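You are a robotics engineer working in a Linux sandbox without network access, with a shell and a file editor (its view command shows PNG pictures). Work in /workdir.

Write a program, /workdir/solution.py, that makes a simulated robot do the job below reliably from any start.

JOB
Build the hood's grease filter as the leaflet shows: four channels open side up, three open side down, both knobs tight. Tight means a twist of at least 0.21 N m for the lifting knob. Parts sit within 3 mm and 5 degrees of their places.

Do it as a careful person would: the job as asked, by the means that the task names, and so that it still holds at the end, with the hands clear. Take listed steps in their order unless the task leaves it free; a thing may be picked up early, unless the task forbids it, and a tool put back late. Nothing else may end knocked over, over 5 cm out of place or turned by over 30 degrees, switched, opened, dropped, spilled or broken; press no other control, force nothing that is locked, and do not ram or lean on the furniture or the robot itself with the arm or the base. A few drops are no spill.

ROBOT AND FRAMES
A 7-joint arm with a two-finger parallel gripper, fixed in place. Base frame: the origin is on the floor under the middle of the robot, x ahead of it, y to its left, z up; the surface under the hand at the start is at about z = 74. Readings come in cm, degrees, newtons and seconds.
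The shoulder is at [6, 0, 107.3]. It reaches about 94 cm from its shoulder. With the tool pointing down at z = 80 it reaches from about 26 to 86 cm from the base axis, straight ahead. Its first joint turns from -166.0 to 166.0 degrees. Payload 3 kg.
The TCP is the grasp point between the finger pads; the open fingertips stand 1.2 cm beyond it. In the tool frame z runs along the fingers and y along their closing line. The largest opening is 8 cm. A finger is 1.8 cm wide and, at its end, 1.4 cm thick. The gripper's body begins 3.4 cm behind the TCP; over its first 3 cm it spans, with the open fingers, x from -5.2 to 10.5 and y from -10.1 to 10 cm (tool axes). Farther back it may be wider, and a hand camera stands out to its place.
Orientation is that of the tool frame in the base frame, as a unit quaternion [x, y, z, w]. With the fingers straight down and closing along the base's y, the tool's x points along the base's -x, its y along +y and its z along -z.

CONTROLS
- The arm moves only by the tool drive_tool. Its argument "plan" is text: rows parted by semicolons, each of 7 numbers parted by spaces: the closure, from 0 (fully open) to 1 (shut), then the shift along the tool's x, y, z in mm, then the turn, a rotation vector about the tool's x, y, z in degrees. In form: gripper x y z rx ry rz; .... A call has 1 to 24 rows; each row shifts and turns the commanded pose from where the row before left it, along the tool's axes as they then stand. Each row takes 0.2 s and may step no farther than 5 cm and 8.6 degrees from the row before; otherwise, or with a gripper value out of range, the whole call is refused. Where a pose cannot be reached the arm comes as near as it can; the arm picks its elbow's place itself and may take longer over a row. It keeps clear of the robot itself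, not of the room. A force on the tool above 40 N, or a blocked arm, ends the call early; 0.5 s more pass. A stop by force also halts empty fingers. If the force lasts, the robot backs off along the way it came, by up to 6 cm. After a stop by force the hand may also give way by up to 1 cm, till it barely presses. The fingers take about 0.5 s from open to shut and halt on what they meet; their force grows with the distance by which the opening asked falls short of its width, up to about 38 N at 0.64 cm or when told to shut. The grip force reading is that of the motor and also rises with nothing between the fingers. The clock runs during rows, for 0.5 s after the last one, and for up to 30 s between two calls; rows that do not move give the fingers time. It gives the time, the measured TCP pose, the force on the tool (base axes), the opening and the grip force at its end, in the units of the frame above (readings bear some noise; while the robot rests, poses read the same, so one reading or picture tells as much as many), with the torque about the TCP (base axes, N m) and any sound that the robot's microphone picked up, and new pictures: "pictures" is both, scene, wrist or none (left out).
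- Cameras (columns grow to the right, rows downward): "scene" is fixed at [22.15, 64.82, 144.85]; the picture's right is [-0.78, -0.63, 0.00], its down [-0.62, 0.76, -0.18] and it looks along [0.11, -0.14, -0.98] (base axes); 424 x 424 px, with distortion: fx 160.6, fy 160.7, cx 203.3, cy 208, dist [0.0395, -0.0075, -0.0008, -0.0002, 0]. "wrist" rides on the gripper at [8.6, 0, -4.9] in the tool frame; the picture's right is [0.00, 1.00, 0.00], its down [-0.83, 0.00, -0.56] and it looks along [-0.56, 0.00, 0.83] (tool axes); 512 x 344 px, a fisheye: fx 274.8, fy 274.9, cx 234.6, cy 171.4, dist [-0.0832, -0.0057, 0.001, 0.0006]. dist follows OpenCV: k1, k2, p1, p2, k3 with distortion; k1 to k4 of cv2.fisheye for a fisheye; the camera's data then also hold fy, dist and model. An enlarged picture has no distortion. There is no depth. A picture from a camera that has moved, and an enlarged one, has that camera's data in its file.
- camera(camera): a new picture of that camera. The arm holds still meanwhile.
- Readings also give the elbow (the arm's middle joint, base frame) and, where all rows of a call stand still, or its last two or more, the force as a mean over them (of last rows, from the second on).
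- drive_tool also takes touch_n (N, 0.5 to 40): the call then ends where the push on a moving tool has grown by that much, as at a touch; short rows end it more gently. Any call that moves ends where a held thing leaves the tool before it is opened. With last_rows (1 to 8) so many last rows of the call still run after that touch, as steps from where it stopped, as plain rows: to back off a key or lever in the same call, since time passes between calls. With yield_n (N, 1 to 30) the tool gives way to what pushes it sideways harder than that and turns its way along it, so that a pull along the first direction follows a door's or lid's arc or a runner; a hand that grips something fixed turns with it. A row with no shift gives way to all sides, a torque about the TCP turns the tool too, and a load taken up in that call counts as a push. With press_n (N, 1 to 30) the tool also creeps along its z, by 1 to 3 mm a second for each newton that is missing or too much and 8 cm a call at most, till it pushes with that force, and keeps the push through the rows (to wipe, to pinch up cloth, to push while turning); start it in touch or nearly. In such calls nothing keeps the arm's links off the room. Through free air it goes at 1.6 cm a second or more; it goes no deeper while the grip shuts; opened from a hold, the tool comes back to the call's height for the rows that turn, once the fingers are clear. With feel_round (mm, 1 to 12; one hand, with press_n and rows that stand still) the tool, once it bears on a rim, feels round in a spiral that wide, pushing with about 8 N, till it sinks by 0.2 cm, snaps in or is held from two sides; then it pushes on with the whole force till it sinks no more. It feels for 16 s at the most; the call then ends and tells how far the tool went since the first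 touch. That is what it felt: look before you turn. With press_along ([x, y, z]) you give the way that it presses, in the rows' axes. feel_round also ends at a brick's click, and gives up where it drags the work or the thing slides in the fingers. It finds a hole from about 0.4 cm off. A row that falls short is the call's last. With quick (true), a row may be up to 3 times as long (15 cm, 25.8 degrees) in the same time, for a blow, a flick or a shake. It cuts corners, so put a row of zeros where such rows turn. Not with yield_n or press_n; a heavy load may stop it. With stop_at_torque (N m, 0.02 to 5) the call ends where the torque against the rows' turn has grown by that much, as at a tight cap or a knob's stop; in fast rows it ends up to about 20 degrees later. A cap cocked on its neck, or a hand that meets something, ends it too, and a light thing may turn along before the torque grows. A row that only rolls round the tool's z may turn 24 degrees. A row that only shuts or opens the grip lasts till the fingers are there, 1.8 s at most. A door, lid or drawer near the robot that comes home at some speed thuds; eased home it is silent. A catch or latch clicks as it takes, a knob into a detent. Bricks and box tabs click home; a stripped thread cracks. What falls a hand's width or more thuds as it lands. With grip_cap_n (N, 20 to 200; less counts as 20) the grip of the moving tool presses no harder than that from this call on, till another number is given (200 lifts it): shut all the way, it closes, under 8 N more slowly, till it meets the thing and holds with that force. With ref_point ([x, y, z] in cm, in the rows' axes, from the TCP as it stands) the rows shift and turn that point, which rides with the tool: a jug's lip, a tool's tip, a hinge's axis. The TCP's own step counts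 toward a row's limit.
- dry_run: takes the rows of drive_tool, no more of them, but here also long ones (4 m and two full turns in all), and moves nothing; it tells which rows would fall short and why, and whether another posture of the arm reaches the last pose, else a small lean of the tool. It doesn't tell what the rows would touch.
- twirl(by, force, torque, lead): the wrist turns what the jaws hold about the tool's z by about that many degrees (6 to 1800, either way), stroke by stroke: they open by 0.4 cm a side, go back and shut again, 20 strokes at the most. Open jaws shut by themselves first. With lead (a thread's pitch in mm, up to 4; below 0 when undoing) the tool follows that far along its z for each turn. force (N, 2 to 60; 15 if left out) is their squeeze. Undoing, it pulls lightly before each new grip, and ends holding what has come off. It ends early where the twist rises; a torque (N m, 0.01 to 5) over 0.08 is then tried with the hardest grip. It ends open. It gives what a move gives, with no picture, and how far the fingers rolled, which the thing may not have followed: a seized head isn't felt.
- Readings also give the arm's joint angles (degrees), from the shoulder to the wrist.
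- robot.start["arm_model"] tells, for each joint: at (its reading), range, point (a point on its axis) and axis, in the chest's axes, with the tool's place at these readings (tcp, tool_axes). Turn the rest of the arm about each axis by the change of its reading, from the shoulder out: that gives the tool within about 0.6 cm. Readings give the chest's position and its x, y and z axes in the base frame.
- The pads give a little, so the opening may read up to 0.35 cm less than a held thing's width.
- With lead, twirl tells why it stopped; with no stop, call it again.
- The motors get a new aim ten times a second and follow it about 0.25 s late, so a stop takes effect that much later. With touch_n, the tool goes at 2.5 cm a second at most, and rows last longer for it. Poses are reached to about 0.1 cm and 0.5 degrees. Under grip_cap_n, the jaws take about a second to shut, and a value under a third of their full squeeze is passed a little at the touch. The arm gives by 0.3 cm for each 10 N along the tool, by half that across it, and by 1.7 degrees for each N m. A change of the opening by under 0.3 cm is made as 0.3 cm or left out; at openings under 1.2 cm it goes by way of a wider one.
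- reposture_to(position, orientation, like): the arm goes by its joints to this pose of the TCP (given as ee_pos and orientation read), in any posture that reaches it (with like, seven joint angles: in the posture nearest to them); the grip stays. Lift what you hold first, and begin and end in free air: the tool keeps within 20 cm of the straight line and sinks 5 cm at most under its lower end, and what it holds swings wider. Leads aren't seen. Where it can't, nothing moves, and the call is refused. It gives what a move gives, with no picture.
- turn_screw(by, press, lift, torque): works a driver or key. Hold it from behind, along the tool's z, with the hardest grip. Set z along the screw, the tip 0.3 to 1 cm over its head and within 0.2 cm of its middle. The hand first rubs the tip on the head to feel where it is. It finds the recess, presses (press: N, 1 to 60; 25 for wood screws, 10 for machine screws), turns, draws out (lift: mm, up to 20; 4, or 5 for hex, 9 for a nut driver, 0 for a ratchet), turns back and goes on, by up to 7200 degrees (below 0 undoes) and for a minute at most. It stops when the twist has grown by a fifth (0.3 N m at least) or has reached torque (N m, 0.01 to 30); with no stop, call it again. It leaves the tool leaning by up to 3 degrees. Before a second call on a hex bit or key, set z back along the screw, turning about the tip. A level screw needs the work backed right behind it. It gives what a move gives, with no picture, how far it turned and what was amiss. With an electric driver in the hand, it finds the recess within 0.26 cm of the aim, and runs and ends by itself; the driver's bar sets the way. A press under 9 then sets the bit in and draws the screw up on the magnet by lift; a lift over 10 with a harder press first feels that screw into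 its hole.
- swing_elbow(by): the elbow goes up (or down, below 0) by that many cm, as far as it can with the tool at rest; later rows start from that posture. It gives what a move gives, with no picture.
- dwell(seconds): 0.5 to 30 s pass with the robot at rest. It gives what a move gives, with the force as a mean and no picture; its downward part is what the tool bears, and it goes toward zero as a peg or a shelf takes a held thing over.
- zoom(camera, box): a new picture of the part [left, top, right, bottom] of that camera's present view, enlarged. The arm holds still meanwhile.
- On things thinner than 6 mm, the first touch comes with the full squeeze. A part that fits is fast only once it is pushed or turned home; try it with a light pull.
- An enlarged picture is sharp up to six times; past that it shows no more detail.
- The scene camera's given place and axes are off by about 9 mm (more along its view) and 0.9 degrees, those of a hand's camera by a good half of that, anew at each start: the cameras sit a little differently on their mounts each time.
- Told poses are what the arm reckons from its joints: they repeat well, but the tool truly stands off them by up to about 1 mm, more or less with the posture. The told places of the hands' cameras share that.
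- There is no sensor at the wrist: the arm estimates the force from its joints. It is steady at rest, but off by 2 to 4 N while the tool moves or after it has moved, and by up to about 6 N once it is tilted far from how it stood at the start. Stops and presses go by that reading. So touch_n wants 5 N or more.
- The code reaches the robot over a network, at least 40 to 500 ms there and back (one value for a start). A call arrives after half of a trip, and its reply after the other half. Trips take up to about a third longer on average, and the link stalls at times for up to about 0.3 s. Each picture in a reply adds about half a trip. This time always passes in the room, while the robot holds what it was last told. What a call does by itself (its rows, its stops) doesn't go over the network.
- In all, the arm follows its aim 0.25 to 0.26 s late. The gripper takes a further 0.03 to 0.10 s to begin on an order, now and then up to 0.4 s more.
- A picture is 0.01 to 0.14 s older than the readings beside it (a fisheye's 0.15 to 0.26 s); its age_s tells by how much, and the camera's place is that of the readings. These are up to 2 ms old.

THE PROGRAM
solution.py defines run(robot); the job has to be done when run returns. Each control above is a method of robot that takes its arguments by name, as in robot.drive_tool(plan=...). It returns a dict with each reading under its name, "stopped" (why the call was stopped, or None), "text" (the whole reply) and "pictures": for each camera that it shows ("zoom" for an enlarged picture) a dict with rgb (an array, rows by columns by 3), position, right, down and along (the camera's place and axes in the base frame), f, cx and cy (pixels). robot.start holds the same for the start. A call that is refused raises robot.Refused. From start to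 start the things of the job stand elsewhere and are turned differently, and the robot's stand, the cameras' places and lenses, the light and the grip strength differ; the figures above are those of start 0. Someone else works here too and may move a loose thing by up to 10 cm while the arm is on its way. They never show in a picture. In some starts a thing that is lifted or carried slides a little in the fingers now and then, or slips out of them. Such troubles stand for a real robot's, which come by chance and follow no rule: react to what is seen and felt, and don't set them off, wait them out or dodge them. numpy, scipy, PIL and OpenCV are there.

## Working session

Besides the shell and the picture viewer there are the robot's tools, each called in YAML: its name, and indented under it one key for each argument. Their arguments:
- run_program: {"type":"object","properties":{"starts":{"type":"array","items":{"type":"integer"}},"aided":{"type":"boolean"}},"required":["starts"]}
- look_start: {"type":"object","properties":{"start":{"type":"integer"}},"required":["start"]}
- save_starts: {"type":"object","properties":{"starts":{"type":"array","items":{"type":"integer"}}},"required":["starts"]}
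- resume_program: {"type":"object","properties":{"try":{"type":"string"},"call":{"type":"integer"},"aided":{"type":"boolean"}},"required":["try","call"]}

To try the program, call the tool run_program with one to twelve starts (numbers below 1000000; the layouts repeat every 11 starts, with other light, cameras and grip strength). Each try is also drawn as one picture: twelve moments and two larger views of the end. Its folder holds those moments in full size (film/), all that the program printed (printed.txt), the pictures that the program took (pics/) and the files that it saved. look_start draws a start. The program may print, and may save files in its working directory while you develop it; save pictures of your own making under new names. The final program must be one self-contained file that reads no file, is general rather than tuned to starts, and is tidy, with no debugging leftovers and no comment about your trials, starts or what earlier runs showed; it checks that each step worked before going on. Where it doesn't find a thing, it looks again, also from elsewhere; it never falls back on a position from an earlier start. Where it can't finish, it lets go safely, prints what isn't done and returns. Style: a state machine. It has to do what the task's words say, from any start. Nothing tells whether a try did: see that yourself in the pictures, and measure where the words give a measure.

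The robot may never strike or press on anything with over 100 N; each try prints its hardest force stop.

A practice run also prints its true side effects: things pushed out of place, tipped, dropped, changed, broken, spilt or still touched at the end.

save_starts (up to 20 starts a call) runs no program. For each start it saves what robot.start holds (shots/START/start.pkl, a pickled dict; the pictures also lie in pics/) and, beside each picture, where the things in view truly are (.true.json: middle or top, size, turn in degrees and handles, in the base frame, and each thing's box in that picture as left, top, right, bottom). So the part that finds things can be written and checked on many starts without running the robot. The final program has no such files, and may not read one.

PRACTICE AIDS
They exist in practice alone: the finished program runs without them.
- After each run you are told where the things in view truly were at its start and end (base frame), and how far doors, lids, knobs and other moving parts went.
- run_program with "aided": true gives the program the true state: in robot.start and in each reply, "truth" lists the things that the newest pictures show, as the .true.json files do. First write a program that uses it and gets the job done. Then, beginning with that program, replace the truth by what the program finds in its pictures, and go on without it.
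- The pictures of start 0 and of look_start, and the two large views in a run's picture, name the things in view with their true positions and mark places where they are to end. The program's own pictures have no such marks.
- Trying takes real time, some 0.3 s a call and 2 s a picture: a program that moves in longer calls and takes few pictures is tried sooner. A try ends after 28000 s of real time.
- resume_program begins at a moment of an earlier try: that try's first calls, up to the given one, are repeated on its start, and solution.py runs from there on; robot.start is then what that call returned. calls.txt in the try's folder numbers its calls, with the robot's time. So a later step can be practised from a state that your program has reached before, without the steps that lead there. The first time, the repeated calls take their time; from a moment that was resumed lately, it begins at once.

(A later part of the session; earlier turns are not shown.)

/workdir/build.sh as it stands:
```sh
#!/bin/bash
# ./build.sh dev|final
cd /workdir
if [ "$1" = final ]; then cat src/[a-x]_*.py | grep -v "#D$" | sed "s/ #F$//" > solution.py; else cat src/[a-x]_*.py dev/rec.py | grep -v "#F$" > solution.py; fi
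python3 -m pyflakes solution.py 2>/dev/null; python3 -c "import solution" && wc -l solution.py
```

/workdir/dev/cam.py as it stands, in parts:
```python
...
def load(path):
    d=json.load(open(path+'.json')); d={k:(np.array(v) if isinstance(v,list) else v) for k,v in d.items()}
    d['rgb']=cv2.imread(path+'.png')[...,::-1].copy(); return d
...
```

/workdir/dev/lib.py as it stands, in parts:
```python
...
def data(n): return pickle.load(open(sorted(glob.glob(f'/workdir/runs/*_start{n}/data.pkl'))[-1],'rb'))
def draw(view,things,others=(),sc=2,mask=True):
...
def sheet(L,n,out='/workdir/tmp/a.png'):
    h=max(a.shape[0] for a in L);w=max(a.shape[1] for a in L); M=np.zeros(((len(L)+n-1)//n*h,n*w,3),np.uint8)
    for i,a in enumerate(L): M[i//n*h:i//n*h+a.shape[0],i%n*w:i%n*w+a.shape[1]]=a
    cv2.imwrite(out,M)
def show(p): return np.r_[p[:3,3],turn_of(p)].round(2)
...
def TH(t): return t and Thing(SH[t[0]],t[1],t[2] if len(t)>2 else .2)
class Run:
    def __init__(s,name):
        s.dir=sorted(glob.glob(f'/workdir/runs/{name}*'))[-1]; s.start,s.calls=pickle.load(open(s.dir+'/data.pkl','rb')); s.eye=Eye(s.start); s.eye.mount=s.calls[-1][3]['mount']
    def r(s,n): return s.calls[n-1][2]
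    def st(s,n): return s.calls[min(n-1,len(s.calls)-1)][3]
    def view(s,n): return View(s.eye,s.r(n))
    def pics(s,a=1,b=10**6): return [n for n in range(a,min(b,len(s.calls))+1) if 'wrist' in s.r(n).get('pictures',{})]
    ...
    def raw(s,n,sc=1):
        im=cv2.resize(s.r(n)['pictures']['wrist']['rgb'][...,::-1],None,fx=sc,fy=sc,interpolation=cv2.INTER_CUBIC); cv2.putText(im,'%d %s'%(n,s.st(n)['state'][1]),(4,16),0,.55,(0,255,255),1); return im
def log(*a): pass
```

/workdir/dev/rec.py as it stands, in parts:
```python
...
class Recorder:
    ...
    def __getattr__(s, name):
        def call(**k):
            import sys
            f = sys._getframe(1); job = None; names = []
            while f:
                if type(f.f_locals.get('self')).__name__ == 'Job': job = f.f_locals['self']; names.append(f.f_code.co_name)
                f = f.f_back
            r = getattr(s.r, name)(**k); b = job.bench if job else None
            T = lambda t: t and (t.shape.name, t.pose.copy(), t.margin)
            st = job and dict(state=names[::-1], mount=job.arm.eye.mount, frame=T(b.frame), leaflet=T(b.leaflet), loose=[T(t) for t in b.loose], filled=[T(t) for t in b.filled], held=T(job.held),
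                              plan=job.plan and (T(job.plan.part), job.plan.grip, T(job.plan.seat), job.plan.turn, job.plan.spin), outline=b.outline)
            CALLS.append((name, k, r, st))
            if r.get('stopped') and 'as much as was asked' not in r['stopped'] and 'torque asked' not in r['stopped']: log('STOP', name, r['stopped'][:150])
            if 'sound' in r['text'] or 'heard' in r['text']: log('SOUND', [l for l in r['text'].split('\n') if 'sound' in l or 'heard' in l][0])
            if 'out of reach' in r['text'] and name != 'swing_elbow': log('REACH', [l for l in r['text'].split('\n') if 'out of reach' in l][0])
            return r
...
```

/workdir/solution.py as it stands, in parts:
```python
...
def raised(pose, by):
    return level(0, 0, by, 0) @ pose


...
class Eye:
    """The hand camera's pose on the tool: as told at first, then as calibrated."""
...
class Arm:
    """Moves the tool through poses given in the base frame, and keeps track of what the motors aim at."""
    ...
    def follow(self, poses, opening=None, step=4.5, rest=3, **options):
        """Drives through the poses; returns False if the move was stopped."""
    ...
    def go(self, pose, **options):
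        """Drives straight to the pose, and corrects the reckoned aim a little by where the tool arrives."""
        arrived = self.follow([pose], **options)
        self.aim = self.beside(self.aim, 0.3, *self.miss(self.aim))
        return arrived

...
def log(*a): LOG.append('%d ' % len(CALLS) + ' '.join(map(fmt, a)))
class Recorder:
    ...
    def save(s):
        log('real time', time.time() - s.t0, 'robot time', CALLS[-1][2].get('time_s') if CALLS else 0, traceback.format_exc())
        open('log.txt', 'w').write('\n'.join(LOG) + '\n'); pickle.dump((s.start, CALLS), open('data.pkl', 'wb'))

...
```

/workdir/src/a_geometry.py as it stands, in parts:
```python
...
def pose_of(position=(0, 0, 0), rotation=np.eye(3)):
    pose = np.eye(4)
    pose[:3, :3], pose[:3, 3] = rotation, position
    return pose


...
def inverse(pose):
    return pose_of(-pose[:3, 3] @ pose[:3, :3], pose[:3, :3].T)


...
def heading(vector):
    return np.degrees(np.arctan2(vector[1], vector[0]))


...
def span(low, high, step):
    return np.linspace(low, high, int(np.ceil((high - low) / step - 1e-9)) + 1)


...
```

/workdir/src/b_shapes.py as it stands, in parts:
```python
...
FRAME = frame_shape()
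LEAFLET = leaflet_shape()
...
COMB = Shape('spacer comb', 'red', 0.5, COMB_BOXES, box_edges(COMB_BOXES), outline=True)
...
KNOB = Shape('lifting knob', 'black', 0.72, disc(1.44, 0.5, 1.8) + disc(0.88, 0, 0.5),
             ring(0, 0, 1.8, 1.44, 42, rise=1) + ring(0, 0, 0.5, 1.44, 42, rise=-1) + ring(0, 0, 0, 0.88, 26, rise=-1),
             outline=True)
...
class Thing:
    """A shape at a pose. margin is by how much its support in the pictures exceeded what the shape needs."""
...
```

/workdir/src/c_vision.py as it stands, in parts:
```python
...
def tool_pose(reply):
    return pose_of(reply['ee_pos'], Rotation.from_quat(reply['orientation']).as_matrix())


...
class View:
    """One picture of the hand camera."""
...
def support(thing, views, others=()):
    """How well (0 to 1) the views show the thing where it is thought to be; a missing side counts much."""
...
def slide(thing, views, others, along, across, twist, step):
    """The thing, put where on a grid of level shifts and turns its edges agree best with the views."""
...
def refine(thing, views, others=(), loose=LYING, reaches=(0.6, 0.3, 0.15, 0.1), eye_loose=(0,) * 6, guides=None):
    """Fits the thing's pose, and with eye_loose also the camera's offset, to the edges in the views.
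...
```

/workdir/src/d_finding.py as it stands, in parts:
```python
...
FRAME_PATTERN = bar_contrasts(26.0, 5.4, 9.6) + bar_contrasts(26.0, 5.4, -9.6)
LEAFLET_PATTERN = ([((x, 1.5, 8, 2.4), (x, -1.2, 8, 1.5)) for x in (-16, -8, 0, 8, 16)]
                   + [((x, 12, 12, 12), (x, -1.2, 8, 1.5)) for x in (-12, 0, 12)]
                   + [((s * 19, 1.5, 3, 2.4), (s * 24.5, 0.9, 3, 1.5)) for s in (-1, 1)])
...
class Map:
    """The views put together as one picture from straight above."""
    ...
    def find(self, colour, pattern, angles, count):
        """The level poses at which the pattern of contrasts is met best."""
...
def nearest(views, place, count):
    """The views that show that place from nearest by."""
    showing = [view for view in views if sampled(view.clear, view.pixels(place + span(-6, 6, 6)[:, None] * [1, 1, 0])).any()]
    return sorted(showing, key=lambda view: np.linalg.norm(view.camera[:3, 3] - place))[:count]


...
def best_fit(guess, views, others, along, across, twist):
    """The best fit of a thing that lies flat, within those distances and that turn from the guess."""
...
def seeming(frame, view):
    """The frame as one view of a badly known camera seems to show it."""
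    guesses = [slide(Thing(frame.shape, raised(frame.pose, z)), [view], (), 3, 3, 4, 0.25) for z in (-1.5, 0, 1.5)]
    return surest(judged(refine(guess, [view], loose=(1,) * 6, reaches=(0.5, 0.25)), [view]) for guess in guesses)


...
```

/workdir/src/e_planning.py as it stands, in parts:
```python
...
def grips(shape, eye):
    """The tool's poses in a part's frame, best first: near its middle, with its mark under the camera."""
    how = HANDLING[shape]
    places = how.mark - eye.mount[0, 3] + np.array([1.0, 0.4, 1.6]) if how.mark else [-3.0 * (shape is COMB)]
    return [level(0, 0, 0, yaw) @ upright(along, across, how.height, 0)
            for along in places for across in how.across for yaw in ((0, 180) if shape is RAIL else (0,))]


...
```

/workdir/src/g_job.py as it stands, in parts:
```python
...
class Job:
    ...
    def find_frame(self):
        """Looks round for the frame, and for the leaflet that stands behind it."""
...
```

```bash
cd /workdir; grep -n -A42 "== PICK 4" runs/023_start5/log.txt | head -64 | cut -c1-210; echo; grep -A14 "== PICK 4" runs/023_start10/log.txt | head -16 | cut -c1-200;  echo; sed -n '/^2[6-9][0-9] /,/^33[0-9] /p' runs/023_start10/log.txt | cut -c1-170 | head -75; cat > tmp/q.py <<'E'
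exec(open('/workdir/dev/lib.py').read())
R=Run('023_start3'); sheet([R.raw(n) for n in R.pics(1,8)[:6]],3)
E
python3 tmp/q.py
```

```text
59:102 == PICK 4
60-103 again spacer comb d[-0.14 0.22 0.00 0.00 0.00 0.24] 0.35
61-105 again spacer comb d[-0.07 0.02 0.00 0.00 0.00 0.07] 0.34
62-108 gripped 1.33 42.20 d[0.02 0.04 -0.01 -0.21 -0.09 -0.23]
63-110 STOP drive_tool stopped in row 5: the held thing left the tool; the commanded pose is now the measured one
64-110 LOST [12.34 69.84 84.03 -166.86 66.89 -0.00] [-33.22 9.20 10.03 -179.75 -3.91 0.14] stopped in row 5: the held thing left the tool; the commanded pose is now the measured one
65-110 SETBACK The spacer comb slipped out of the fingers.
66-110 == SURVEY 4
67-115 parts 0.86  rail[62.8 21.4]0.35 down)[38.4 20.9]0.35 down)[55.3  8.3]0.34 down)[ 8. 54.]0.32  comb[14.  68.8]0.29  rail[73.9 37.9]0.25  comb[24.  81.1]0.24  knob[61.2  3.7]0.17  knob[53.3 -4.1]0.17
68-115 == CHOOSE 4
69:115 == PICK 4
70-116 again spacer comb d[-0.10 0.30 0.00 0.00 0.00 0.27] 0.37
71-118 again spacer comb d[-0.05 -0.03 0.00 0.00 0.00 0.00] 0.35
72-121 gripped 1.33 42.10 d[-0.03 -0.00 0.08 0.09 -0.21 0.01]
73-122 STOP drive_tool stopped in row 3: the held thing left the tool; the commanded pose is now the measured one
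74-123 LOST [11.82 70.54 84.02 166.78 -67.72 -0.36] [-34.08 9.31 10.02 179.88 3.11 -0.33] None
75-123 SETBACK The spacer comb slipped out of the fingers.
76-123 == SURVEY 4
77-128 parts 0.85  rail[62.9 21.4]0.35 down)[38.4 20.9]0.35 down)[55.4  8.3]0.34 down)[ 8. 54.]0.32  comb[14. 69.]0.29  comb[23.9 81.1]0.25  rail[74.  37.9]0.24  knob[61.2  3.7]0.17  knob[53.3 -4.1]0.17
78-128 == CHOOSE 4
79:128 == PICK 4
80-129 again spacer comb d[-0.13 0.25 0.00 0.00 0.00 0.28] 0.35
81-131 again spacer comb d[-0.06 -0.01 0.00 0.00 0.00 0.08] 0.34
82-134 gripped 1.33 42.50 d[-0.09 0.01 0.14 -0.11 -0.04 -0.11]
83-136 STOP drive_tool stopped in row 4: the held thing left the tool; the commanded pose is now the measured one
84-136 LOST [11.85 70.76 83.97 166.71 -67.87 0.18] [-34.22 9.49 9.97 -179.93 -2.94 -0.17] stopped in row 4: the held thing left the tool; the commanded pose is now the measured one
85-136 SETBACK The spacer comb slipped out of the fingers.
86-136 == SURVEY 4
87-142 parts 0.86  rail[62.9 21.4]0.35 down)[38.4 20.9]0.35 down)[55.4  8.3]0.34 down)[ 8. 54.]0.32  comb[23.8 81.1]0.26  rail[74.  37.9]0.25  knob[61.2  3.7]0.18  knob[53.3 -4.1]0.17  comb[13.2 70. ]0.02
88-142 == CHOOSE 4
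89:142 == PICK 4
90-143 again spacer comb d[-0.49 0.55 0.00 0.00 0.00 -0.08] 0.19
91-145 again spacer comb d[0.17 -0.04 0.00 0.00 0.00 0.09] 0.06
92-148 gripped 1.60 42.20 d[-0.07 0.00 0.17 0.04 -0.11 -0.21]
93-149 SETBACK The fingers missed the spacer comb.
94-151 == SURVEY 4
95-157 parts 0.86 down)[38.4 20.9]0.35  rail[62.8 21.3]0.35 down)[55.3  8.2]0.34 down)[ 8. 54.]0.32  comb[24.  81.1]0.24  rail[73.9 37.8]0.24  knob[61.2  3.7]0.17  knob[53.2 -4.1]0.17  comb[13.2 69.5]0.05
96-157 == CHOOSE 4
97:157 == PICK 4
98-158 again spacer comb d[-0.28 0.01 0.00 0.00 0.00 0.34] -0.02
99-158 SETBACK The spacer comb is not where it was.
100-158 == SURVEY 4
101-164 parts 0.85  rail[62.8 21.3]0.36 down)[38.4 20.9]0.35 down)[55.3  8.3]0.34 down)[ 7.9 54. ]0.32  comb[23.8 81.1]0.27  rail[73.8 37.8]0.25  knob[61.1  3.7]0.18  knob[53.2 -4.1]0.17  comb[13.2 69.6]0.09
102-164 == CHOOSE 4
103-164 == DRAW_OUT 4
104-164 draw spacer comb [14.34 75.51 76.82 210.00 0.00 0.00] 3 [-5.10 -3.40 0.00]
105-165 again spacer comb d[-0.24 -0.31 0.00 0.00 0.00 0.18] 0.28
106-168 pressed 0.11 [-0.40 -0.10 -0.60]
107-169 drawn 0.10 [0.10 0.10 8.00] None
108-171 again spacer comb d[0.12 0.10 0.00 0.00 0.00 -0.22] 0.15
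109-171 == CHOOSE 4
110:171 == PICK 4
111-172 again spacer comb d[-0.61 -0.11 0.00 0.00 0.00 -0.09] 0.30
112-174 again spacer comb d[0.03 0.02 0.00 0.00 0.00 0.13] 0.28
113-178 gripped 1.33 41.90 d[-0.04 -0.04 0.05 -0.36 -0.02 -0.03]
114-180 held d[0.55 -0.04 0.08 -0.38 -0.25 -0.13] 0.79
115-180 == CARRY 4
116-181 held d[0.57 -0.03 0.05 -0.41 -0.26 -0.16] 0.85
117-182 held d[0.55 -0.03 0.06 -0.48 -0.32 -0.17] 0.80
118-182 frame d[-0.01 -0.01 0.00 0.00 0.00 0.20] [0.82 0.87]
119-182 == INSERT 4
120-192 DROP spacer comb 184 192 [26.56 35.32 82.43 -0.11 0.01 -45.56] None
121-193 again end rail d[0.13 0.06 0.00 0.00 0.00 0.09] 0.37
122-195 again end rail d[-0.06 -0.01 0.00 0.00 0.00 -0.09] 0.29

111 == PICK 4
112 again spacer comb d[0.03 0.23 0.00 0.00 0.00 0.09] 0.37
114 again spacer comb d[-0.04 0.04 0.00 0.00 0.00 -0.04] 0.37
117 gripped 1.34 36.30 d[-0.03 -0.04 0.08 -0.11 -0.04 0.09]
119 STOP drive_tool stopped in row 4: the held thing left the tool; the commanded pose is now the measured one
119 LOST [13.72 69.32 84.01 166.13 -68.68 -0.18] [-34.44 11.07 10.01 179.73 2.07 -0.02] stopped in row 4: the held thing left the tool; the commanded pose is now the measured one
119 SETBACK The spacer comb slipped out of the fingers.
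119 == SURVEY 4
124 parts 0.89  rail[59.9 24.1]0.38 down)[39.3 20.6]0.36 down)[55.7  7.5]0.35 down)[10.6 49.8]0.34  rail[66.9 29.9]0.34  comb[25.3 84.6]0.33  comb[15.2 68.1]0.31  knob[71.9 12.3]0.19  knob[66.8 -5.1]0
124 == CHOOSE 4
124 == PICK 4
125 again spacer comb d[0.03 0.21 0.00 0.00 0.00 0.21] 0.38
127 again spacer comb d[-0.12 0.03 0.00 0.00 0.00 -0.11] 0.35
130 gripped 1.33 36.00 d[0.01 -0.01 -0.09 -0.11 -0.04 0.19]
132 held d[-0.05 -0.00 -0.28 0.01 2.51 -0.03] 0.82
132 == CARRY 4

262 gripped 3.56 36.00 d[0.01 -0.05 0.08 0.11 0.04 -0.14]
264 held d[0.12 -0.02 0.18 0.13 0.01 -0.09] 0.63
264 == CARRY 10
265 held d[0.09 -0.01 0.20 0.15 0.11 -0.16] 0.54
266 held d[0.06 -0.01 0.57 0.21 2.25 -0.14] 0.61
266 frame d[-0.01 -0.10 0.00 0.00 0.00 0.21] [0.87 0.79]
266 == INSERT 10
278 inserted end rail [0.00 10.10 4.10] 0.40 d[-0.04 -0.03 -0.40 0.15 -0.35 0.01] [0.90 -0.20 0.90]
279 SETBACK The end rail did not go in.
281 == CARRY 10
282 held d[0.14 -0.02 0.58 0.13 1.59 -0.22] 0.50
283 held d[0.14 -0.03 0.69 0.08 2.29 -0.16] 0.60
283 frame d[0.00 0.02 0.00 0.00 0.00 0.25] [0.85 0.82]
283 == INSERT 10
289 inserted end rail [0.00 10.10 4.10] 0.45 d[0.04 -0.02 -0.45 0.09 0.07 0.01] [1.20 0.10 -1.20]
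290 FELT 0.39 d[0.11 0.05 -0.39 0.06 -0.29 -0.24]
291 FELT 0.37 d[-0.06 0.07 -0.37 -0.32 -0.27 0.98]
292 SETBACK The end rail did not go in.
294 == CARRY 10
295 held d[-0.74 -0.01 0.66 0.08 2.17 0.26] 0.43
296 held d[0.14 -0.01 0.64 0.14 2.22 0.33] 0.57
296 frame d[-0.23 -0.10 0.00 0.00 0.00 -0.21] [0.86 0.82]
296 == INSERT 10
308 inserted end rail [0.00 10.10 4.10] 0.37 d[-0.03 -0.08 -0.38 0.01 0.08 -0.32] [1.80 -1.40 1.30]
309 FELT 0.32 d[0.09 0.03 -0.32 -0.83 -0.17 -1.32]
310 FELT 0.35 d[0.17 0.03 -0.35 -0.23 -0.19 -0.58]
311 SETBACK The end rail did not go in.
313 == CARRY 10
313 == PUT_DOWN 10
313 park [59.92 24.08 74.00 0.00 0.00 -44.95]
319 == CHOOSE 10
320 == PICK 10
321 again end rail d[-0.04 0.12 0.00 0.00 0.00 -0.34] 0.37
323 again end rail d[-0.00 0.02 0.00 0.00 0.00 0.02] 0.32
327 gripped 3.56 35.90 d[-0.01 -0.04 0.03 0.04 -0.11 0.37]
329 held d[0.12 -0.04 0.12 0.13 -0.11 0.38] 0.62
329 == CARRY 10
330 held d[0.11 -0.02 0.15 0.13 0.04 0.26] 0.53Traceback (most recent call last):
  File "/workdir/tmp/q.py", line 2, in <module>
    R=Run('023_start3'); sheet([R.raw(n) for n in R.pics(1,8)[:6]],3)
  File "<string>", line 24, in __init__
TypeError: 'NoneType' object is not subscriptable
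```

```bash
cd /workdir; sed -i "s/s.eye.mount=s.calls\[-1\]\[3\]\['mount'\]/s.eye.mount=[c for c in s.calls if c[3]][-1][3]['mount'] if any(c[3] for c in s.calls) else s.eye.told/; s/s.st(n)\['state'\]\[1\]),/s.st(n)['state'][1] if s.st(n) else ''),/" dev/lib.py; sed -i "s/type(f.f_locals.get('self')).__name__ == 'Job'/isinstance(f.f_locals.get('self'), Job)/" dev/rec.py; grep -B4 LOST runs/016_start22/log.txt runs/018_start31/log.txt runs/016_start23/log.txt| grep again | cut -c1-90; cat > tmp/q.py <<'E'
exec(open('/workdir/dev/lib.py').read())
for nm,cs in (('023_start5',(108,121,134,178)),('023_start10',(117,130))):
  R=Run(nm)
  for c in cs:
    for n in range(c-1,c+3): r=R.r(n); print(n,r['ee_pos'],r['finger_gap'],r['grasp_force'],r['wrist_force'],r['moment'],r['time_s'],(r['stopped'] or '')[:50])
    print()
R=Run('023_start3'); L=[R.raw(n) for n in R.pics(1,8)[:3]]
R=Run('023_start5'); L+=[R.raw(n) for n in (105,110,145)]
R=Run('023_start10'); L+=[R.raw(n) for n in (264,265,266)]
sheet(L,3)
E
python3 tmp/q.py
```

```text
runs/016_start22/log.txt-103 again spacer comb d[-0.01 0.00 0.00 0.00 0.00 0.07] 0.31
runs/016_start22/log.txt-105 again spacer comb d[0.01 -0.01 0.00 0.00 0.00 0.01] 0.30
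runs/016_start23/log.txt-81 again channel (open side up) d[0.00 0.08 0.00 0.00 0.00 -0.18]
runs/016_start23/log.txt-83 again channel (open side up) d[-0.00 0.02 0.00 0.00 0.00 -0.10
107 [12.3, 69.8, 75.61] 2.32 0.0 [0.7, -0.2, 0.2] [0.08, 0.2, -0.03] 270.9 
108 [12.3, 69.89, 75.63] 1.33 42.2 [1.3, -0.5, -0.1] [0.13, 0.25, -0.17] 272.5 
109 [12.29, 69.81, 77.09] 1.33 42.3 [0.9, -1.6, -1.5] [0.18, 0.13, -0.2] 273.6 
110 [12.34, 69.84, 84.03] 0.0 31.9 [-0.2, -0.1, -0.3] [-0.04, 0.02, -0.14] 274.9 stopped in row 5: the held thing left the tool; th

120 [11.81, 70.58, 75.53] 2.28 0.2 [1.3, 0.5, 0.7] [0.14, 0.22, -0.18] 312.5 
121 [11.81, 70.58, 75.53] 1.33 42.1 [1.2, 0.5, 0.7] [0.14, 0.22, -0.19] 314.1 
122 [11.82, 70.58, 76.95] 0.0 32.6 [-0.9, -0.8, -0.2] [0.03, -0.1, -0.21] 315.4 stopped in row 3: the held thing left the tool; th
123 [11.82, 70.54, 84.02] 0.0 32.5 [1.2, 0.3, -1.2] [0.01, 0.21, -0.12] 316.9 

133 [11.91, 70.71, 75.46] 2.28 0.1 [0.0, 0.3, -0.2] [-0.09, 0.04, -0.24] 353.1 
134 [11.91, 70.7, 75.46] 1.33 42.5 [0.2, 0.2, -0.6] [-0.02, 0.06, -0.28] 354.7 
135 [11.91, 70.78, 76.91] 1.33 42.1 [1.4, -1.3, -1.6] [0.14, 0.0, -0.23] 355.9 
136 [11.85, 70.76, 83.97] 0.0 32.5 [0.1, 0.6, -0.1] [-0.09, 0.09, -0.06] 357.1 stopped in row 4: the held thing left the tool; th

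177 [15.72, 75.57, 75.55] 2.32 0.1 [0.0, 0.4, 0.4] [-0.06, 0.05, -0.17] 488.1 
178 [15.72, 75.57, 75.56] 1.33 41.9 [-0.2, 0.3, 0.4] [-0.04, 0.02, -0.18] 489.7 
179 [15.72, 75.56, 77.08] 1.33 41.6 [1.5, -1.0, -0.4] [0.23, 0.22, -0.17] 490.9 
180 [15.73, 75.54, 83.98] 1.33 42.4 [-0.6, 0.0, -1.5] [-0.07, 0.08, -0.02] 492.5 

116 [13.69, 69.33, 75.52] 2.3 0.0 [0.5, -0.7, 1.0] [0.1, 0.05, 0.1] 346.7 
117 [13.67, 69.33, 75.53] 1.34 36.3 [0.0, -1.8, 3.1] [-0.13, -0.24, -0.06] 348.5 
118 [13.68, 69.33, 77.01] 1.34 35.7 [0.4, -0.2, -0.7] [0.13, 0.11, -0.02] 350.0 
119 [13.72, 69.32, 84.01] 0.0 27.5 [1.7, -0.6, 1.5] [0.12, 0.29, 0.01] 351.4 stopped in row 4: the held thing left the tool; th

129 [12.98, 69.97, 75.69] 2.3 0.0 [1.5, 0.6, 1.7] [-0.05, 0.17, 0.16] 392.3 
130 [12.98, 69.98, 75.69] 1.33 36.0 [1.5, 0.5, 1.7] [-0.01, 0.2, 0.17] 394.5 
131 [13.06, 69.91, 77.14] 1.33 36.7 [1.0, 0.0, -0.5] [0.09, 0.13, 0.04] 395.9 
132 [12.99, 69.95, 84.0] 1.31 36.1 [0.2, -1.2, -0.2] [0.17, -0.01, 0.05] 397.7 
```

View /workdir/tmp/a.png

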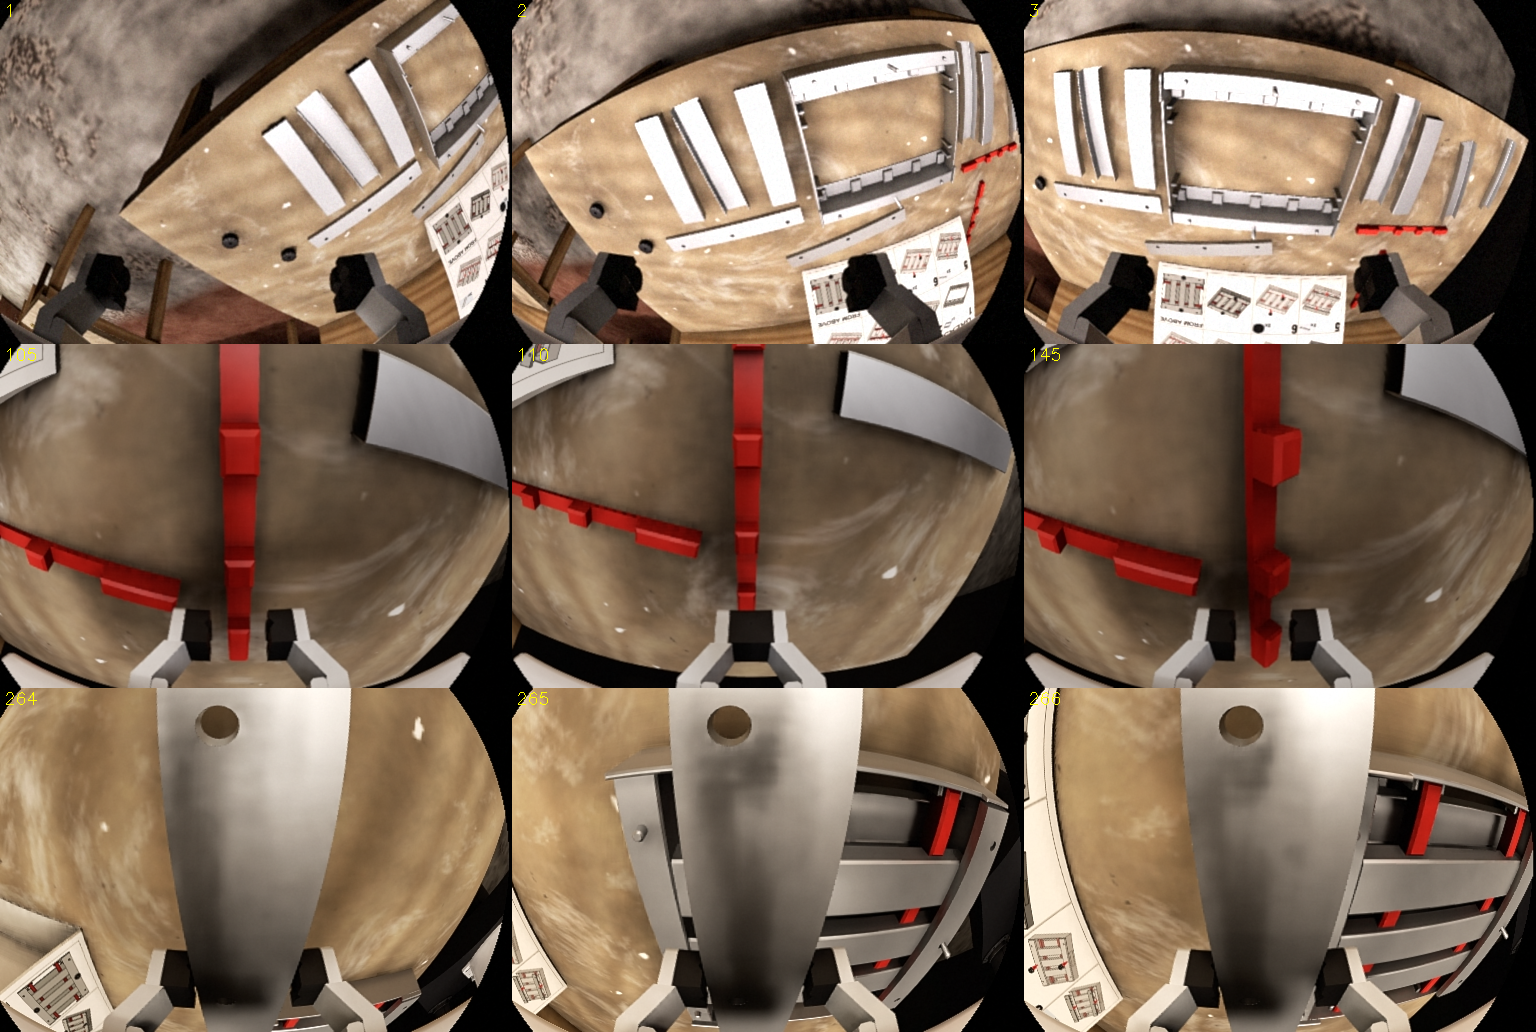

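```bash
cd /workdir; ./build.sh dev; cat >> solution.py <<'E'
def run(robot):
    Eye.__init__ = lambda s, r: None
    robot = Recorder(robot); arm = Arm(robot); arm.opening = 2.3; low = arm.aim
    def L(t): log(t, arm.tool[:3, 3], arm.gap, arm.reply['grasp_force'], arm.reply['wrist_force'], arm.reply['time_s'], arm.reply['stopped'])
    try:
        arm.follow([], opening=0, rest=4, look=True); L('shut')
        arm.follow([], rest=24, look=True); L('rest')
        for k in range(6):
            arm.go(raised(arm.aim, 0.5), step=0.25, rest=2, look=True); L('up')
    finally: robot.save()
E
```

```text
1407 solution.py
```

resume_program:
  try: "023_start5"
  call: 120

```text
start 5: the program ran to its end; ended at 328 s after 8 calls; force stops 0; side effects: gf comb0 is still touched; picture: runs/024_start5/film.png
truly, at the start (base frame, cm): 
truly, at the end (base frame, cm):
```

```bash
cd /workdir; d=$(ls -d runs/*_start5 | tail -1); cat $d/log.txt | cut -c1-200; ls $d/pics
```

```text
1 shut [11.82 70.58 75.53] 1.33 41.80 [1.20 0.50 0.70] 314.10 None
2 rest [11.82 70.57 75.54] 1.33 41.90 [0.60 0.10 0.10] 319.50 None
3 up [11.84 70.58 76.08] 1.33 41.40 [-0.50 -0.30 1.20] 320.90 None
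4 up [11.81 70.57 76.48] 1.29 42.50 [-0.80 -0.50 -1.10] 322.40 None
5 up [11.82 70.55 77.01] 1.29 41.90 [0.90 -0.80 -0.50] 323.80 None
6 up [11.80 70.56 77.54] 1.29 42.00 [-0.30 -0.20 -1.20] 325.30 None
7 up [11.81 70.55 78.03] 1.29 42.00 [1.30 0.00 -0.60] 326.70 None
8 up [11.81 70.57 78.58] 1.29 42.00 [-0.20 -0.80 -1.00] 328.10 None
8 real time 19.90 robot time 328.10 NoneType: None

156_wrist.json
156_wrist.png
157_wrist.json
157_wrist.png
158_wrist.json
158_wrist.png
159_wrist.json
159_wrist.png
160_wrist.json
160_wrist.png
162_wrist.json
162_wrist.png
163_wrist.json
163_wrist.png
164_wrist.json
164_wrist.png
```

```bash
cd /workdir; cat > tmp/q.py <<'E'
exec(open('/workdir/dev/lib.py').read())
R0=Run('023_start5'); s,calls=pickle.load(open('/workdir/runs/024_start5/data.pkl','rb'))
h=TH(R0.st(121)['held']) if R0.st(121) else Thing(COMB,inverse(grips(COMB,R0.eye)[0]))
e=Eye(R0.start); L=[]
for n,c in enumerate(calls):
    v=View(e,c[2]); p=Thing(COMB,v.tool@h.pose); p=slide(p,[v],(),1.2,0.6,0,.1); p=refine(p,[v],loose=(.5,.5,.5,3,5,3),reaches=(.5,.3,.2,.1)); print(n,show(inverse(v.tool@h.pose)@p.pose),support(p,[v]))
    if n in (0,1,2,3,4,7): L.append(cv2.resize(c[2]['pictures']['wrist']['rgb'][:,130:350,::-1],None,fx=1.2*1,fy=1.2*1))
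L2=[cv2.resize(R0.r(145)['pictures']['wrist']['rgb'][60:200,190:330,::-1],None,fx=2.9,fy=2.9,interpolation=cv2.INTER_CUBIC)[:,:264]]
sheet(L+L2,7)
E
python3 tmp/q.py
```

```text
0 [-0.94 -0.23 -0.4  -0.26  0.17  0.12] 0.7076672712293376
1 [-0.94 -0.23 -0.4  -0.21  0.08  0.11] 0.7211995554194712
2 [-0.95 -0.22 -0.88  0.03  0.31  0.16] 0.6989138655243725
3 [-0.96 -0.23 -0.86  0.04  0.34  0.25] 0.7004849875044525
4 [-0.9  -0.22 -0.89  0.19  0.22  0.25] 0.7223045338646604
5 [-0.92 -0.22 -0.9   0.16  0.31  0.22] 0.7161405474463988
6 [-0.93 -0.23 -0.9   0.07  0.15  0.26] 0.7202808782531177
7 [-0.93 -0.23 -0.93 -0.01  0.01  0.27] 0.7308479317951346
```

```bash
cd /workdir; cat > tmp/q.py <<'E'
exec(open('/workdir/dev/lib.py').read())
R=Run('023_start3'); views=[R.view(n) for n in R.pics(1,8)]
start=tool_pose(R.start)[:3,3]
for vs in (views[:3],views):
    poses=Map(vs,start,2.0).find('metal',FRAME_PATTERN,np.arange(-90,90,4),4)
    for p in poses:
        print(show(p),[round(seeming(Thing(FRAME,p),v).margin,2) for v in nearest(vs,p[:3,3],2)])
    f=find_frame(vs,Thing(FRAME,pose_of(start))); print('frame',f and show(f.pose))
    if f:
        behind=heading(f.place)-90
        M=Map(vs,f.place,0.0); ps=M.find('paper',LEAFLET_PATTERN,span(behind-70,behind+70,3),3)
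        fits=[best_fit(Thing(LEAFLET,p),vs,[f],3,1.5,3) for p in ps]; print([(show(t.pose),t.margin) for t in fits])
        sheet([draw(v,fits+[f],sc=1.3,mask=False) for v in vs[1:3]]+[np.repeat(np.clip(M.images['paper']*400,0,255).astype(np.uint8)[...,None],3,2)],3)
import json
print([t for f in glob.glob('/workdir/shots/3/pics/*.true.json') for t in json.load(open(f))['things'] if t['name'] in('leaflet','filter frame')])
E
python3 tmp/q.py
cat > tmp/q2.py <<'E'
exec(open('/workdir/dev/lib.py').read())
for nm in ['018_start%d'%s for s in (24,25,26,29,30,31)]+['016_start22']:
    R=Run(nm); prev=None
    for n in R.pics():
        st=R.st(n)
        if not st['held'] or st['held'][0]==KNOB.name: prev=None; continue
        v=R.view(n); h=TH(st['held']); first='pick' in st['state']; grip=st['plan'][1]
        if first or prev is None: prev=h
        p0=Thing(h.shape,v.tool@prev.pose)
        a=refine(slide(p0,[v],(),1.2,0,0,.1),[v],loose=(.5,.05,.02,.7,.2,.5),reaches=(.2,.1))
        b=refine(slide(p0,[v],(),1.2,0,0,.1),[v],loose=(.5,.05,.4,.7,4,.5),reaches=(.4,.2,.1))
        sa,sb=support(a,[v]),support(b,[v]); nom=inverse(v.tool@inverse(grip)); da,db=show(nom@a.pose),show(nom@b.pose)
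        if abs(da[2]-db[2])>.12 or abs(da[4]-db[4])>1.5 or abs(da[0]-db[0])>.1: print(nm[-2:],n,h.shape.name[-5:],'F' if first else ' ','%.2f %.2f %+.2f'%(sa,sb,sb-sa),da[[0,2,4]],db[[0,2,4]])
        prev=Thing(h.shape,inverse(v.tool)@(b if first or sb>sa+.04 else a).pose)
E
python3 tmp/q2.py
```

```text
[11.78 56.58 74.    0.    0.   46.  ] [np.float64(-0.19), np.float64(-0.18)]
[46.29 27.33 74.    0.    0.   42.  ] [np.float64(-0.32), np.float64(-0.33)]
[40.23 33.17 74.    0.    0.   42.  ] [np.float64(-0.32), np.float64(-0.32)]
[21.2  49.26 74.    0.    0.   54.  ] [np.float64(-0.33), np.float64(-0.24)]
frame None
[11.11 55.89 74.    0.    0.   50.  ] [np.float64(-0.21), np.float64(-0.22)]
[46.29 27.33 74.    0.    0.   42.  ] [np.float64(-0.32), np.float64(-0.33)]
[40.23 33.17 74.    0.    0.   42.  ] [np.float64(-0.32), np.float64(-0.32)]
[21.18 49.57 74.    0.    0.   58.  ] [np.float64(-0.32), np.float64(-0.34)]
frame None
[]
24 29 e up) F 0.70 0.66 -0.03 [-0.03  0.04 -0.12] [ 0.02 -0.06 -2.03]
24 30 e up)   0.82 0.83 +0.01 [ 0.03 -0.06 -2.01] [-0.02  0.   -0.05]
24 50 e up) F 0.64 0.59 -0.05 [ 0.    0.04 -0.08] [0.02 0.24 0.58]
24 51 e up)   0.68 0.76 +0.08 [0.01 0.24 0.59] [ 0.07 -0.17 -2.93]
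24 76 e up) F 0.56 0.58 +0.03 [-0.04 -0.03 -0.22] [ 0.05 -0.1  -2.32]
24 100 e up)   0.53 0.66 +0.13 [-0.03  0.03  1.03] [ 0.07 -0.38 -3.85]
24 272  rail F 0.51 0.63 +0.13 [0.26 0.1  0.03] [-0.03  0.23  0.16]
25 29 e up) F 0.72 0.72 +0.00 [-0.01  0.03  0.13] [ 0.01 -0.11 -1.11]
25 70 e up) F 0.65 0.63 -0.02 [-0.05 -0.02 -0.11] [-0.04  0.19  0.76]
25 72 e up)   0.72 0.73 +0.02 [-0.04  0.18  0.8 ] [-0.03 -0.02 -0.73]
25 89 e up) F 0.79 0.80 +0.01 [-0.02  0.03 -0.02] [ 0.   -0.15 -1.71]
25 90 e up)   0.63 0.72 +0.09 [-0.   -0.15 -1.72] [ 0.13 -0.48 -6.51]
25 174 down)   0.70 0.73 +0.03 [-0.01  0.12  0.77] [ 0.02 -0.04 -0.24]
25 229  rail   0.61 0.68 +0.07 [-0.12  0.2  -0.37] [-0.09  0.5  -1.87]
25 230  rail   0.57 0.59 +0.03 [-0.12  0.49 -1.88] [-0.14  0.2  -0.19]
26 52 e up) F 0.73 0.76 +0.03 [0.03 0.02 0.08] [ 0.08 -0.05 -1.52]
26 53 e up)   0.70 0.73 +0.03 [ 0.08 -0.05 -1.51] [0.07 0.23 0.39]
26 74 e up)   0.78 0.78 -0.01 [ 0.04 -0.06 -1.06] [ 0.04  0.08 -0.02]
26 96 e up)   0.86 0.86 -0.00 [0.03 0.13 0.08] [ 0.04 -0.04 -1.28]
26 249  rail F 0.66 0.71 +0.04 [ 0.09  0.   -0.24] [0.12 0.13 0.14]
29 27 e up) F 0.77 0.78 +0.00 [-0.04  0.07  0.07] [-0.04 -0.06 -0.66]
29 28 e up)   0.76 0.83 +0.07 [-0.01 -0.06 -0.71] [-0.   -0.23 -1.82]
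29 90 e up) F 0.63 0.63 +0.00 [-0.02  0.05  0.02] [ 0.   -0.1  -1.54]
29 107 e up)   0.80 0.81 +0.00 [ 0.05 -0.08 -1.09] [ 0.11 -0.28 -3.89]
29 218 down)   0.71 0.70 -0.01 [-0.12  0.14  0.97] [-0.04  0.06 -0.57]
29 241  rail F 0.56 0.54 -0.02 [ 0.01  0.04 -0.16] [-0.    0.24  0.73]
29 242  rail   0.75 0.76 +0.01 [0.03 0.24 0.71] [ 0.05  0.11 -0.09]
29 243  rail   0.57 0.60 +0.03 [0.03 0.24 0.7 ] [ 0.04  0.11 -0.13]
30 31 e up) F 0.61 0.60 -0.01 [-0.03 -0.07 -0.01] [-0.02 -0.22 -1.14]
30 60 e up) F 0.68 0.68 -0.01 [-0.02 -0.11  0.02] [0.02 0.13 0.23]
30 121 e up)   0.79 0.80 +0.01 [-0.02  0.04  0.11] [-0.01 -0.14 -1.24]
30 255  rail F 0.54 0.58 +0.04 [ 0.06  0.02 -0.27] [0.06 0.22 0.44]
30 275  rail F 0.68 0.72 +0.03 [-0.08 -0.03  0.07] [-0.27  0.12 -0.12]
31 49 e up) F 0.58 0.61 +0.03 [0.04 0.06 0.07] [ 0.02 -0.08 -0.29]
31 74 e up)   0.61 0.59 -0.02 [-0.02 -0.02 -0.91] [ 0.01 -0.34 -3.35]
31 231  rail F 0.78 0.84 +0.06 [ 0.2  -0.06 -0.39] [ 0.19  0.08 -0.04]
22 27 e up) F 0.45 0.45 -0.00 [ 0.65  0.08 -0.09] [ 0.65 -0.06 -1.03]
22 45 e up) F 0.72 0.68 -0.04 [0.   0.04 0.08] [ 0.01 -0.17 -1.3 ]
22 46 e up)   0.71 0.75 +0.04 [ 0.01 -0.16 -1.36] [0.   0.12 0.52]
22 70 e up)   0.77 0.76 -0.01 [-0.04  0.14 -0.28] [-0.03  0.02 -1.34]
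22 88 e up)   0.82 0.80 -0.02 [-0.02  0.07 -0.18] [-0.   -0.12 -1.69]
```

```bash
cd /workdir; cat > tmp/q.py <<'E'
exec(open('/workdir/dev/lib.py').read())
R=Run('023_start3'); views=[R.view(n) for n in R.pics(1,3)]
start=tool_pose(R.start)[:3,3]; M=Map(views,start,2.0)
poses=M.find('metal',FRAME_PATTERN,np.arange(-90,90,4),14); print([show(p)[[0,1,5]] for p in poses])
im=np.repeat(np.clip((M.images['metal']-.4)*400,0,255).astype(np.uint8)[...,None],3,2)
sheet([cv2.resize(im[150:450,100:400],None,fx=2.5,fy=2.5)],1)
for p in poses: print([round(seeming(Thing(FRAME,p),v).margin,2) for v in nearest(views,p[:3,3],2)],end=' ')
E
python3 tmp/q.py
cat > tmp/q2.py <<'E'
exec(open('/workdir/dev/lib.py').read())
V={'old':(.5,.05,.4,.7,4,.5),'A':(.5,.05,.3,.7,.3,.5),'B':(.5,.05,.1,.7,.1,.5),'C':(.5,.05,.3,.3,0,.3)}
res={k:{} for k in V}
for nm in ['018_start%d'%s for s in (24,25,26,29,30,31)]+['016_start22']:
    R=Run(nm); prev={}
    for n in R.pics():
        st=R.st(n)
        if not st['held'] or st['held'][0]==KNOB.name: prev={}; continue
        v=R.view(n); h=TH(st['held']); grip=st['plan'][1]
        if 'pick' in st['state'] or not prev: prev={k:h for k in V}; key=(nm,n); ref=h.pose
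        for k,play in V.items():
            p=refine(slide(Thing(h.shape,v.tool@prev[k].pose),[v],(),1.2,0,0,.1),[v],loose=play,reaches=(.4,.2,.1))
            prev[k]=Thing(h.shape,inverse(v.tool)@p.pose); res[k].setdefault(h.shape.name,{}).setdefault(key,[]).append(show(inverse(ref)@prev[k].pose))
for k in V:
    for s,d in res[k].items():
        last=np.array([a[-1] for a in d.values()]); ch=np.array([np.ptp(a,axis=0) for a in d.values()])
        print(k,s[-5:],len(last),'med',np.median(last,0),'p90',np.percentile(np.abs(last-np.median(last,0)),90,axis=0),'maxrange',ch.max(0))
E
python3 tmp/q2.py
```

```text
[array([11.78, 56.58, 46.  ]), array([46.29, 27.33, 42.  ]), array([40.23, 33.17, 42.  ]), array([21.2 , 49.26, 54.  ]), array([ 54.5 ,  19.08, -42.  ]), array([ 32.07,  37.66, -42.  ]), array([ 47.93,  55.27, -42.  ]), array([13.86, 61.12, 66.  ]), array([ 67.52,  34.44, -38.  ]), array([24.57, 42.49, 42.  ]), array([ 37.43,  35.67, -26.  ]), array([ 52.99,  49.89, -50.  ]), array([ 30.18,  42.64, -62.  ]), array([ 43.4 ,  59.22, -34.  ])]
[np.float64(-0.19), np.float64(-0.18)] [np.float64(-0.32), np.float64(-0.33)] [np.float64(-0.32), np.float64(-0.32)] [np.float64(-0.33), np.float64(-0.24)] [np.float64(-0.28), np.float64(-0.22)] [np.float64(0.24), np.float64(0.24)] [np.float64(-0.21), np.float64(-0.17)] [np.float64(-0.3), np.float64(-0.31)] [np.float64(-0.31), np.float64(-0.23)] [np.float64(-0.3), np.float64(-0.25)] [np.float64(-0.34), np.float64(-0.35)] [np.float64(-0.24), np.float64(-0.22)] [np.float64(-0.32), np.float64(-0.29)] [np.float64(-0.25), np.float64(-0.23)] old e up) 29 med [ 0.02 -0.02 -0.09  0.15 -1.34 -0.15] p90 [0.06  0.052 0.294 0.886 2.122 0.52 ] maxrange [0.62 0.07 0.41 0.51 4.89 0.7 ]
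old  comb 15 med [-0.01 -0.03  0.06  0.08  0.75  0.03] p90 [0.078 0.036 0.07  1.554 0.706 0.226] maxrange [0.07 0.01 0.12 1.22 1.57 0.11]
old down) 21 med [-0.02  0.02 -0.02 -0.11 -0.13 -0.06] p90 [0.06 0.06 0.11 0.34 0.56 0.29] maxrange [0.08 0.05 0.15 0.26 1.56 0.36]
old  rail 14 med [ 0.01   0.005  0.115  0.04   0.005 -0.015] p90 [0.127 0.069 0.049 0.13  0.301 0.149] maxrange [0.06 0.06 0.31 0.1  1.68 0.36]
A e up) 29 med [ 0.01 -0.02  0.04  0.18 -0.04 -0.11] p90 [0.04  0.06  0.152 0.918 0.092 0.448] maxrange [0.63 0.06 0.49 0.56 0.11 0.78]
A  comb 15 med [ 0.   -0.02  0.03  0.07  0.03  0.  ] p90 [0.068 0.04  0.09  1.566 0.046 0.216] maxrange [0.06 0.02 0.12 1.17 0.11 0.18]
A down) 21 med [-0.02  0.02 -0.01 -0.11  0.   -0.05] p90 [0.04 0.07 0.1  0.33 0.07 0.3 ] maxrange [0.04 0.07 0.13 0.26 0.03 0.31]
A  rail 14 med [ 0.01   0.005  0.11   0.055  0.02  -0.02 ] p90 [0.127 0.069 0.047 0.161 0.187 0.147] maxrange [0.04 0.06 0.38 0.27 0.5  0.38]
B e up) 29 med [ 0.01 -0.02  0.04  0.24 -0.01 -0.1 ] p90 [0.04  0.05  0.126 1.132 0.012 0.45 ] maxrange [0.64 0.07 0.32 0.82 0.03 0.78]
B  comb 15 med [ 0.   -0.02  0.02  0.07  0.    0.  ] p90 [0.068 0.04  0.08  1.544 0.006 0.216] maxrange [0.06 0.02 0.09 1.2  0.02 0.17]
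B down) 21 med [-0.02  0.01 -0.01 -0.08  0.   -0.07] p90 [0.03 0.05 0.1  0.29 0.02 0.28] maxrange [0.04 0.07 0.09 0.27 0.02 0.27]
B  rail 14 med [ 0.02   0.005  0.105  0.055  0.    -0.02 ] p90 [0.127 0.069 0.056 0.139 0.034 0.157] maxrange [0.05 0.06 0.12 0.21 0.05 0.36]
C e up) 29 med [ 0.01 -0.02  0.05  0.06  0.   -0.1 ] p90 [0.04  0.09  0.164 0.182 0.    0.338] maxrange [0.64 0.1  0.47 0.1  0.   0.53]
C  comb 15 med [ 0.   -0.03  0.03  0.02  0.   -0.01] p90 [0.062 0.042 0.1   0.316 0.    0.216] maxrange [0.06 0.02 0.12 0.23 0.   0.12]
C down) 21 med [-0.02  0.01 -0.01 -0.02  0.   -0.04] p90 [0.04 0.06 0.11 0.07 0.   0.26] maxrange [0.04 0.07 0.13 0.06 0.   0.19]
C  rail 14 med [ 0.02   0.005  0.105  0.015  0.    -0.01 ] p90 [0.127 0.069 0.056 0.032 0.    0.154] maxrange [0.04 0.04 0.38 0.04 0.   0.27]
```

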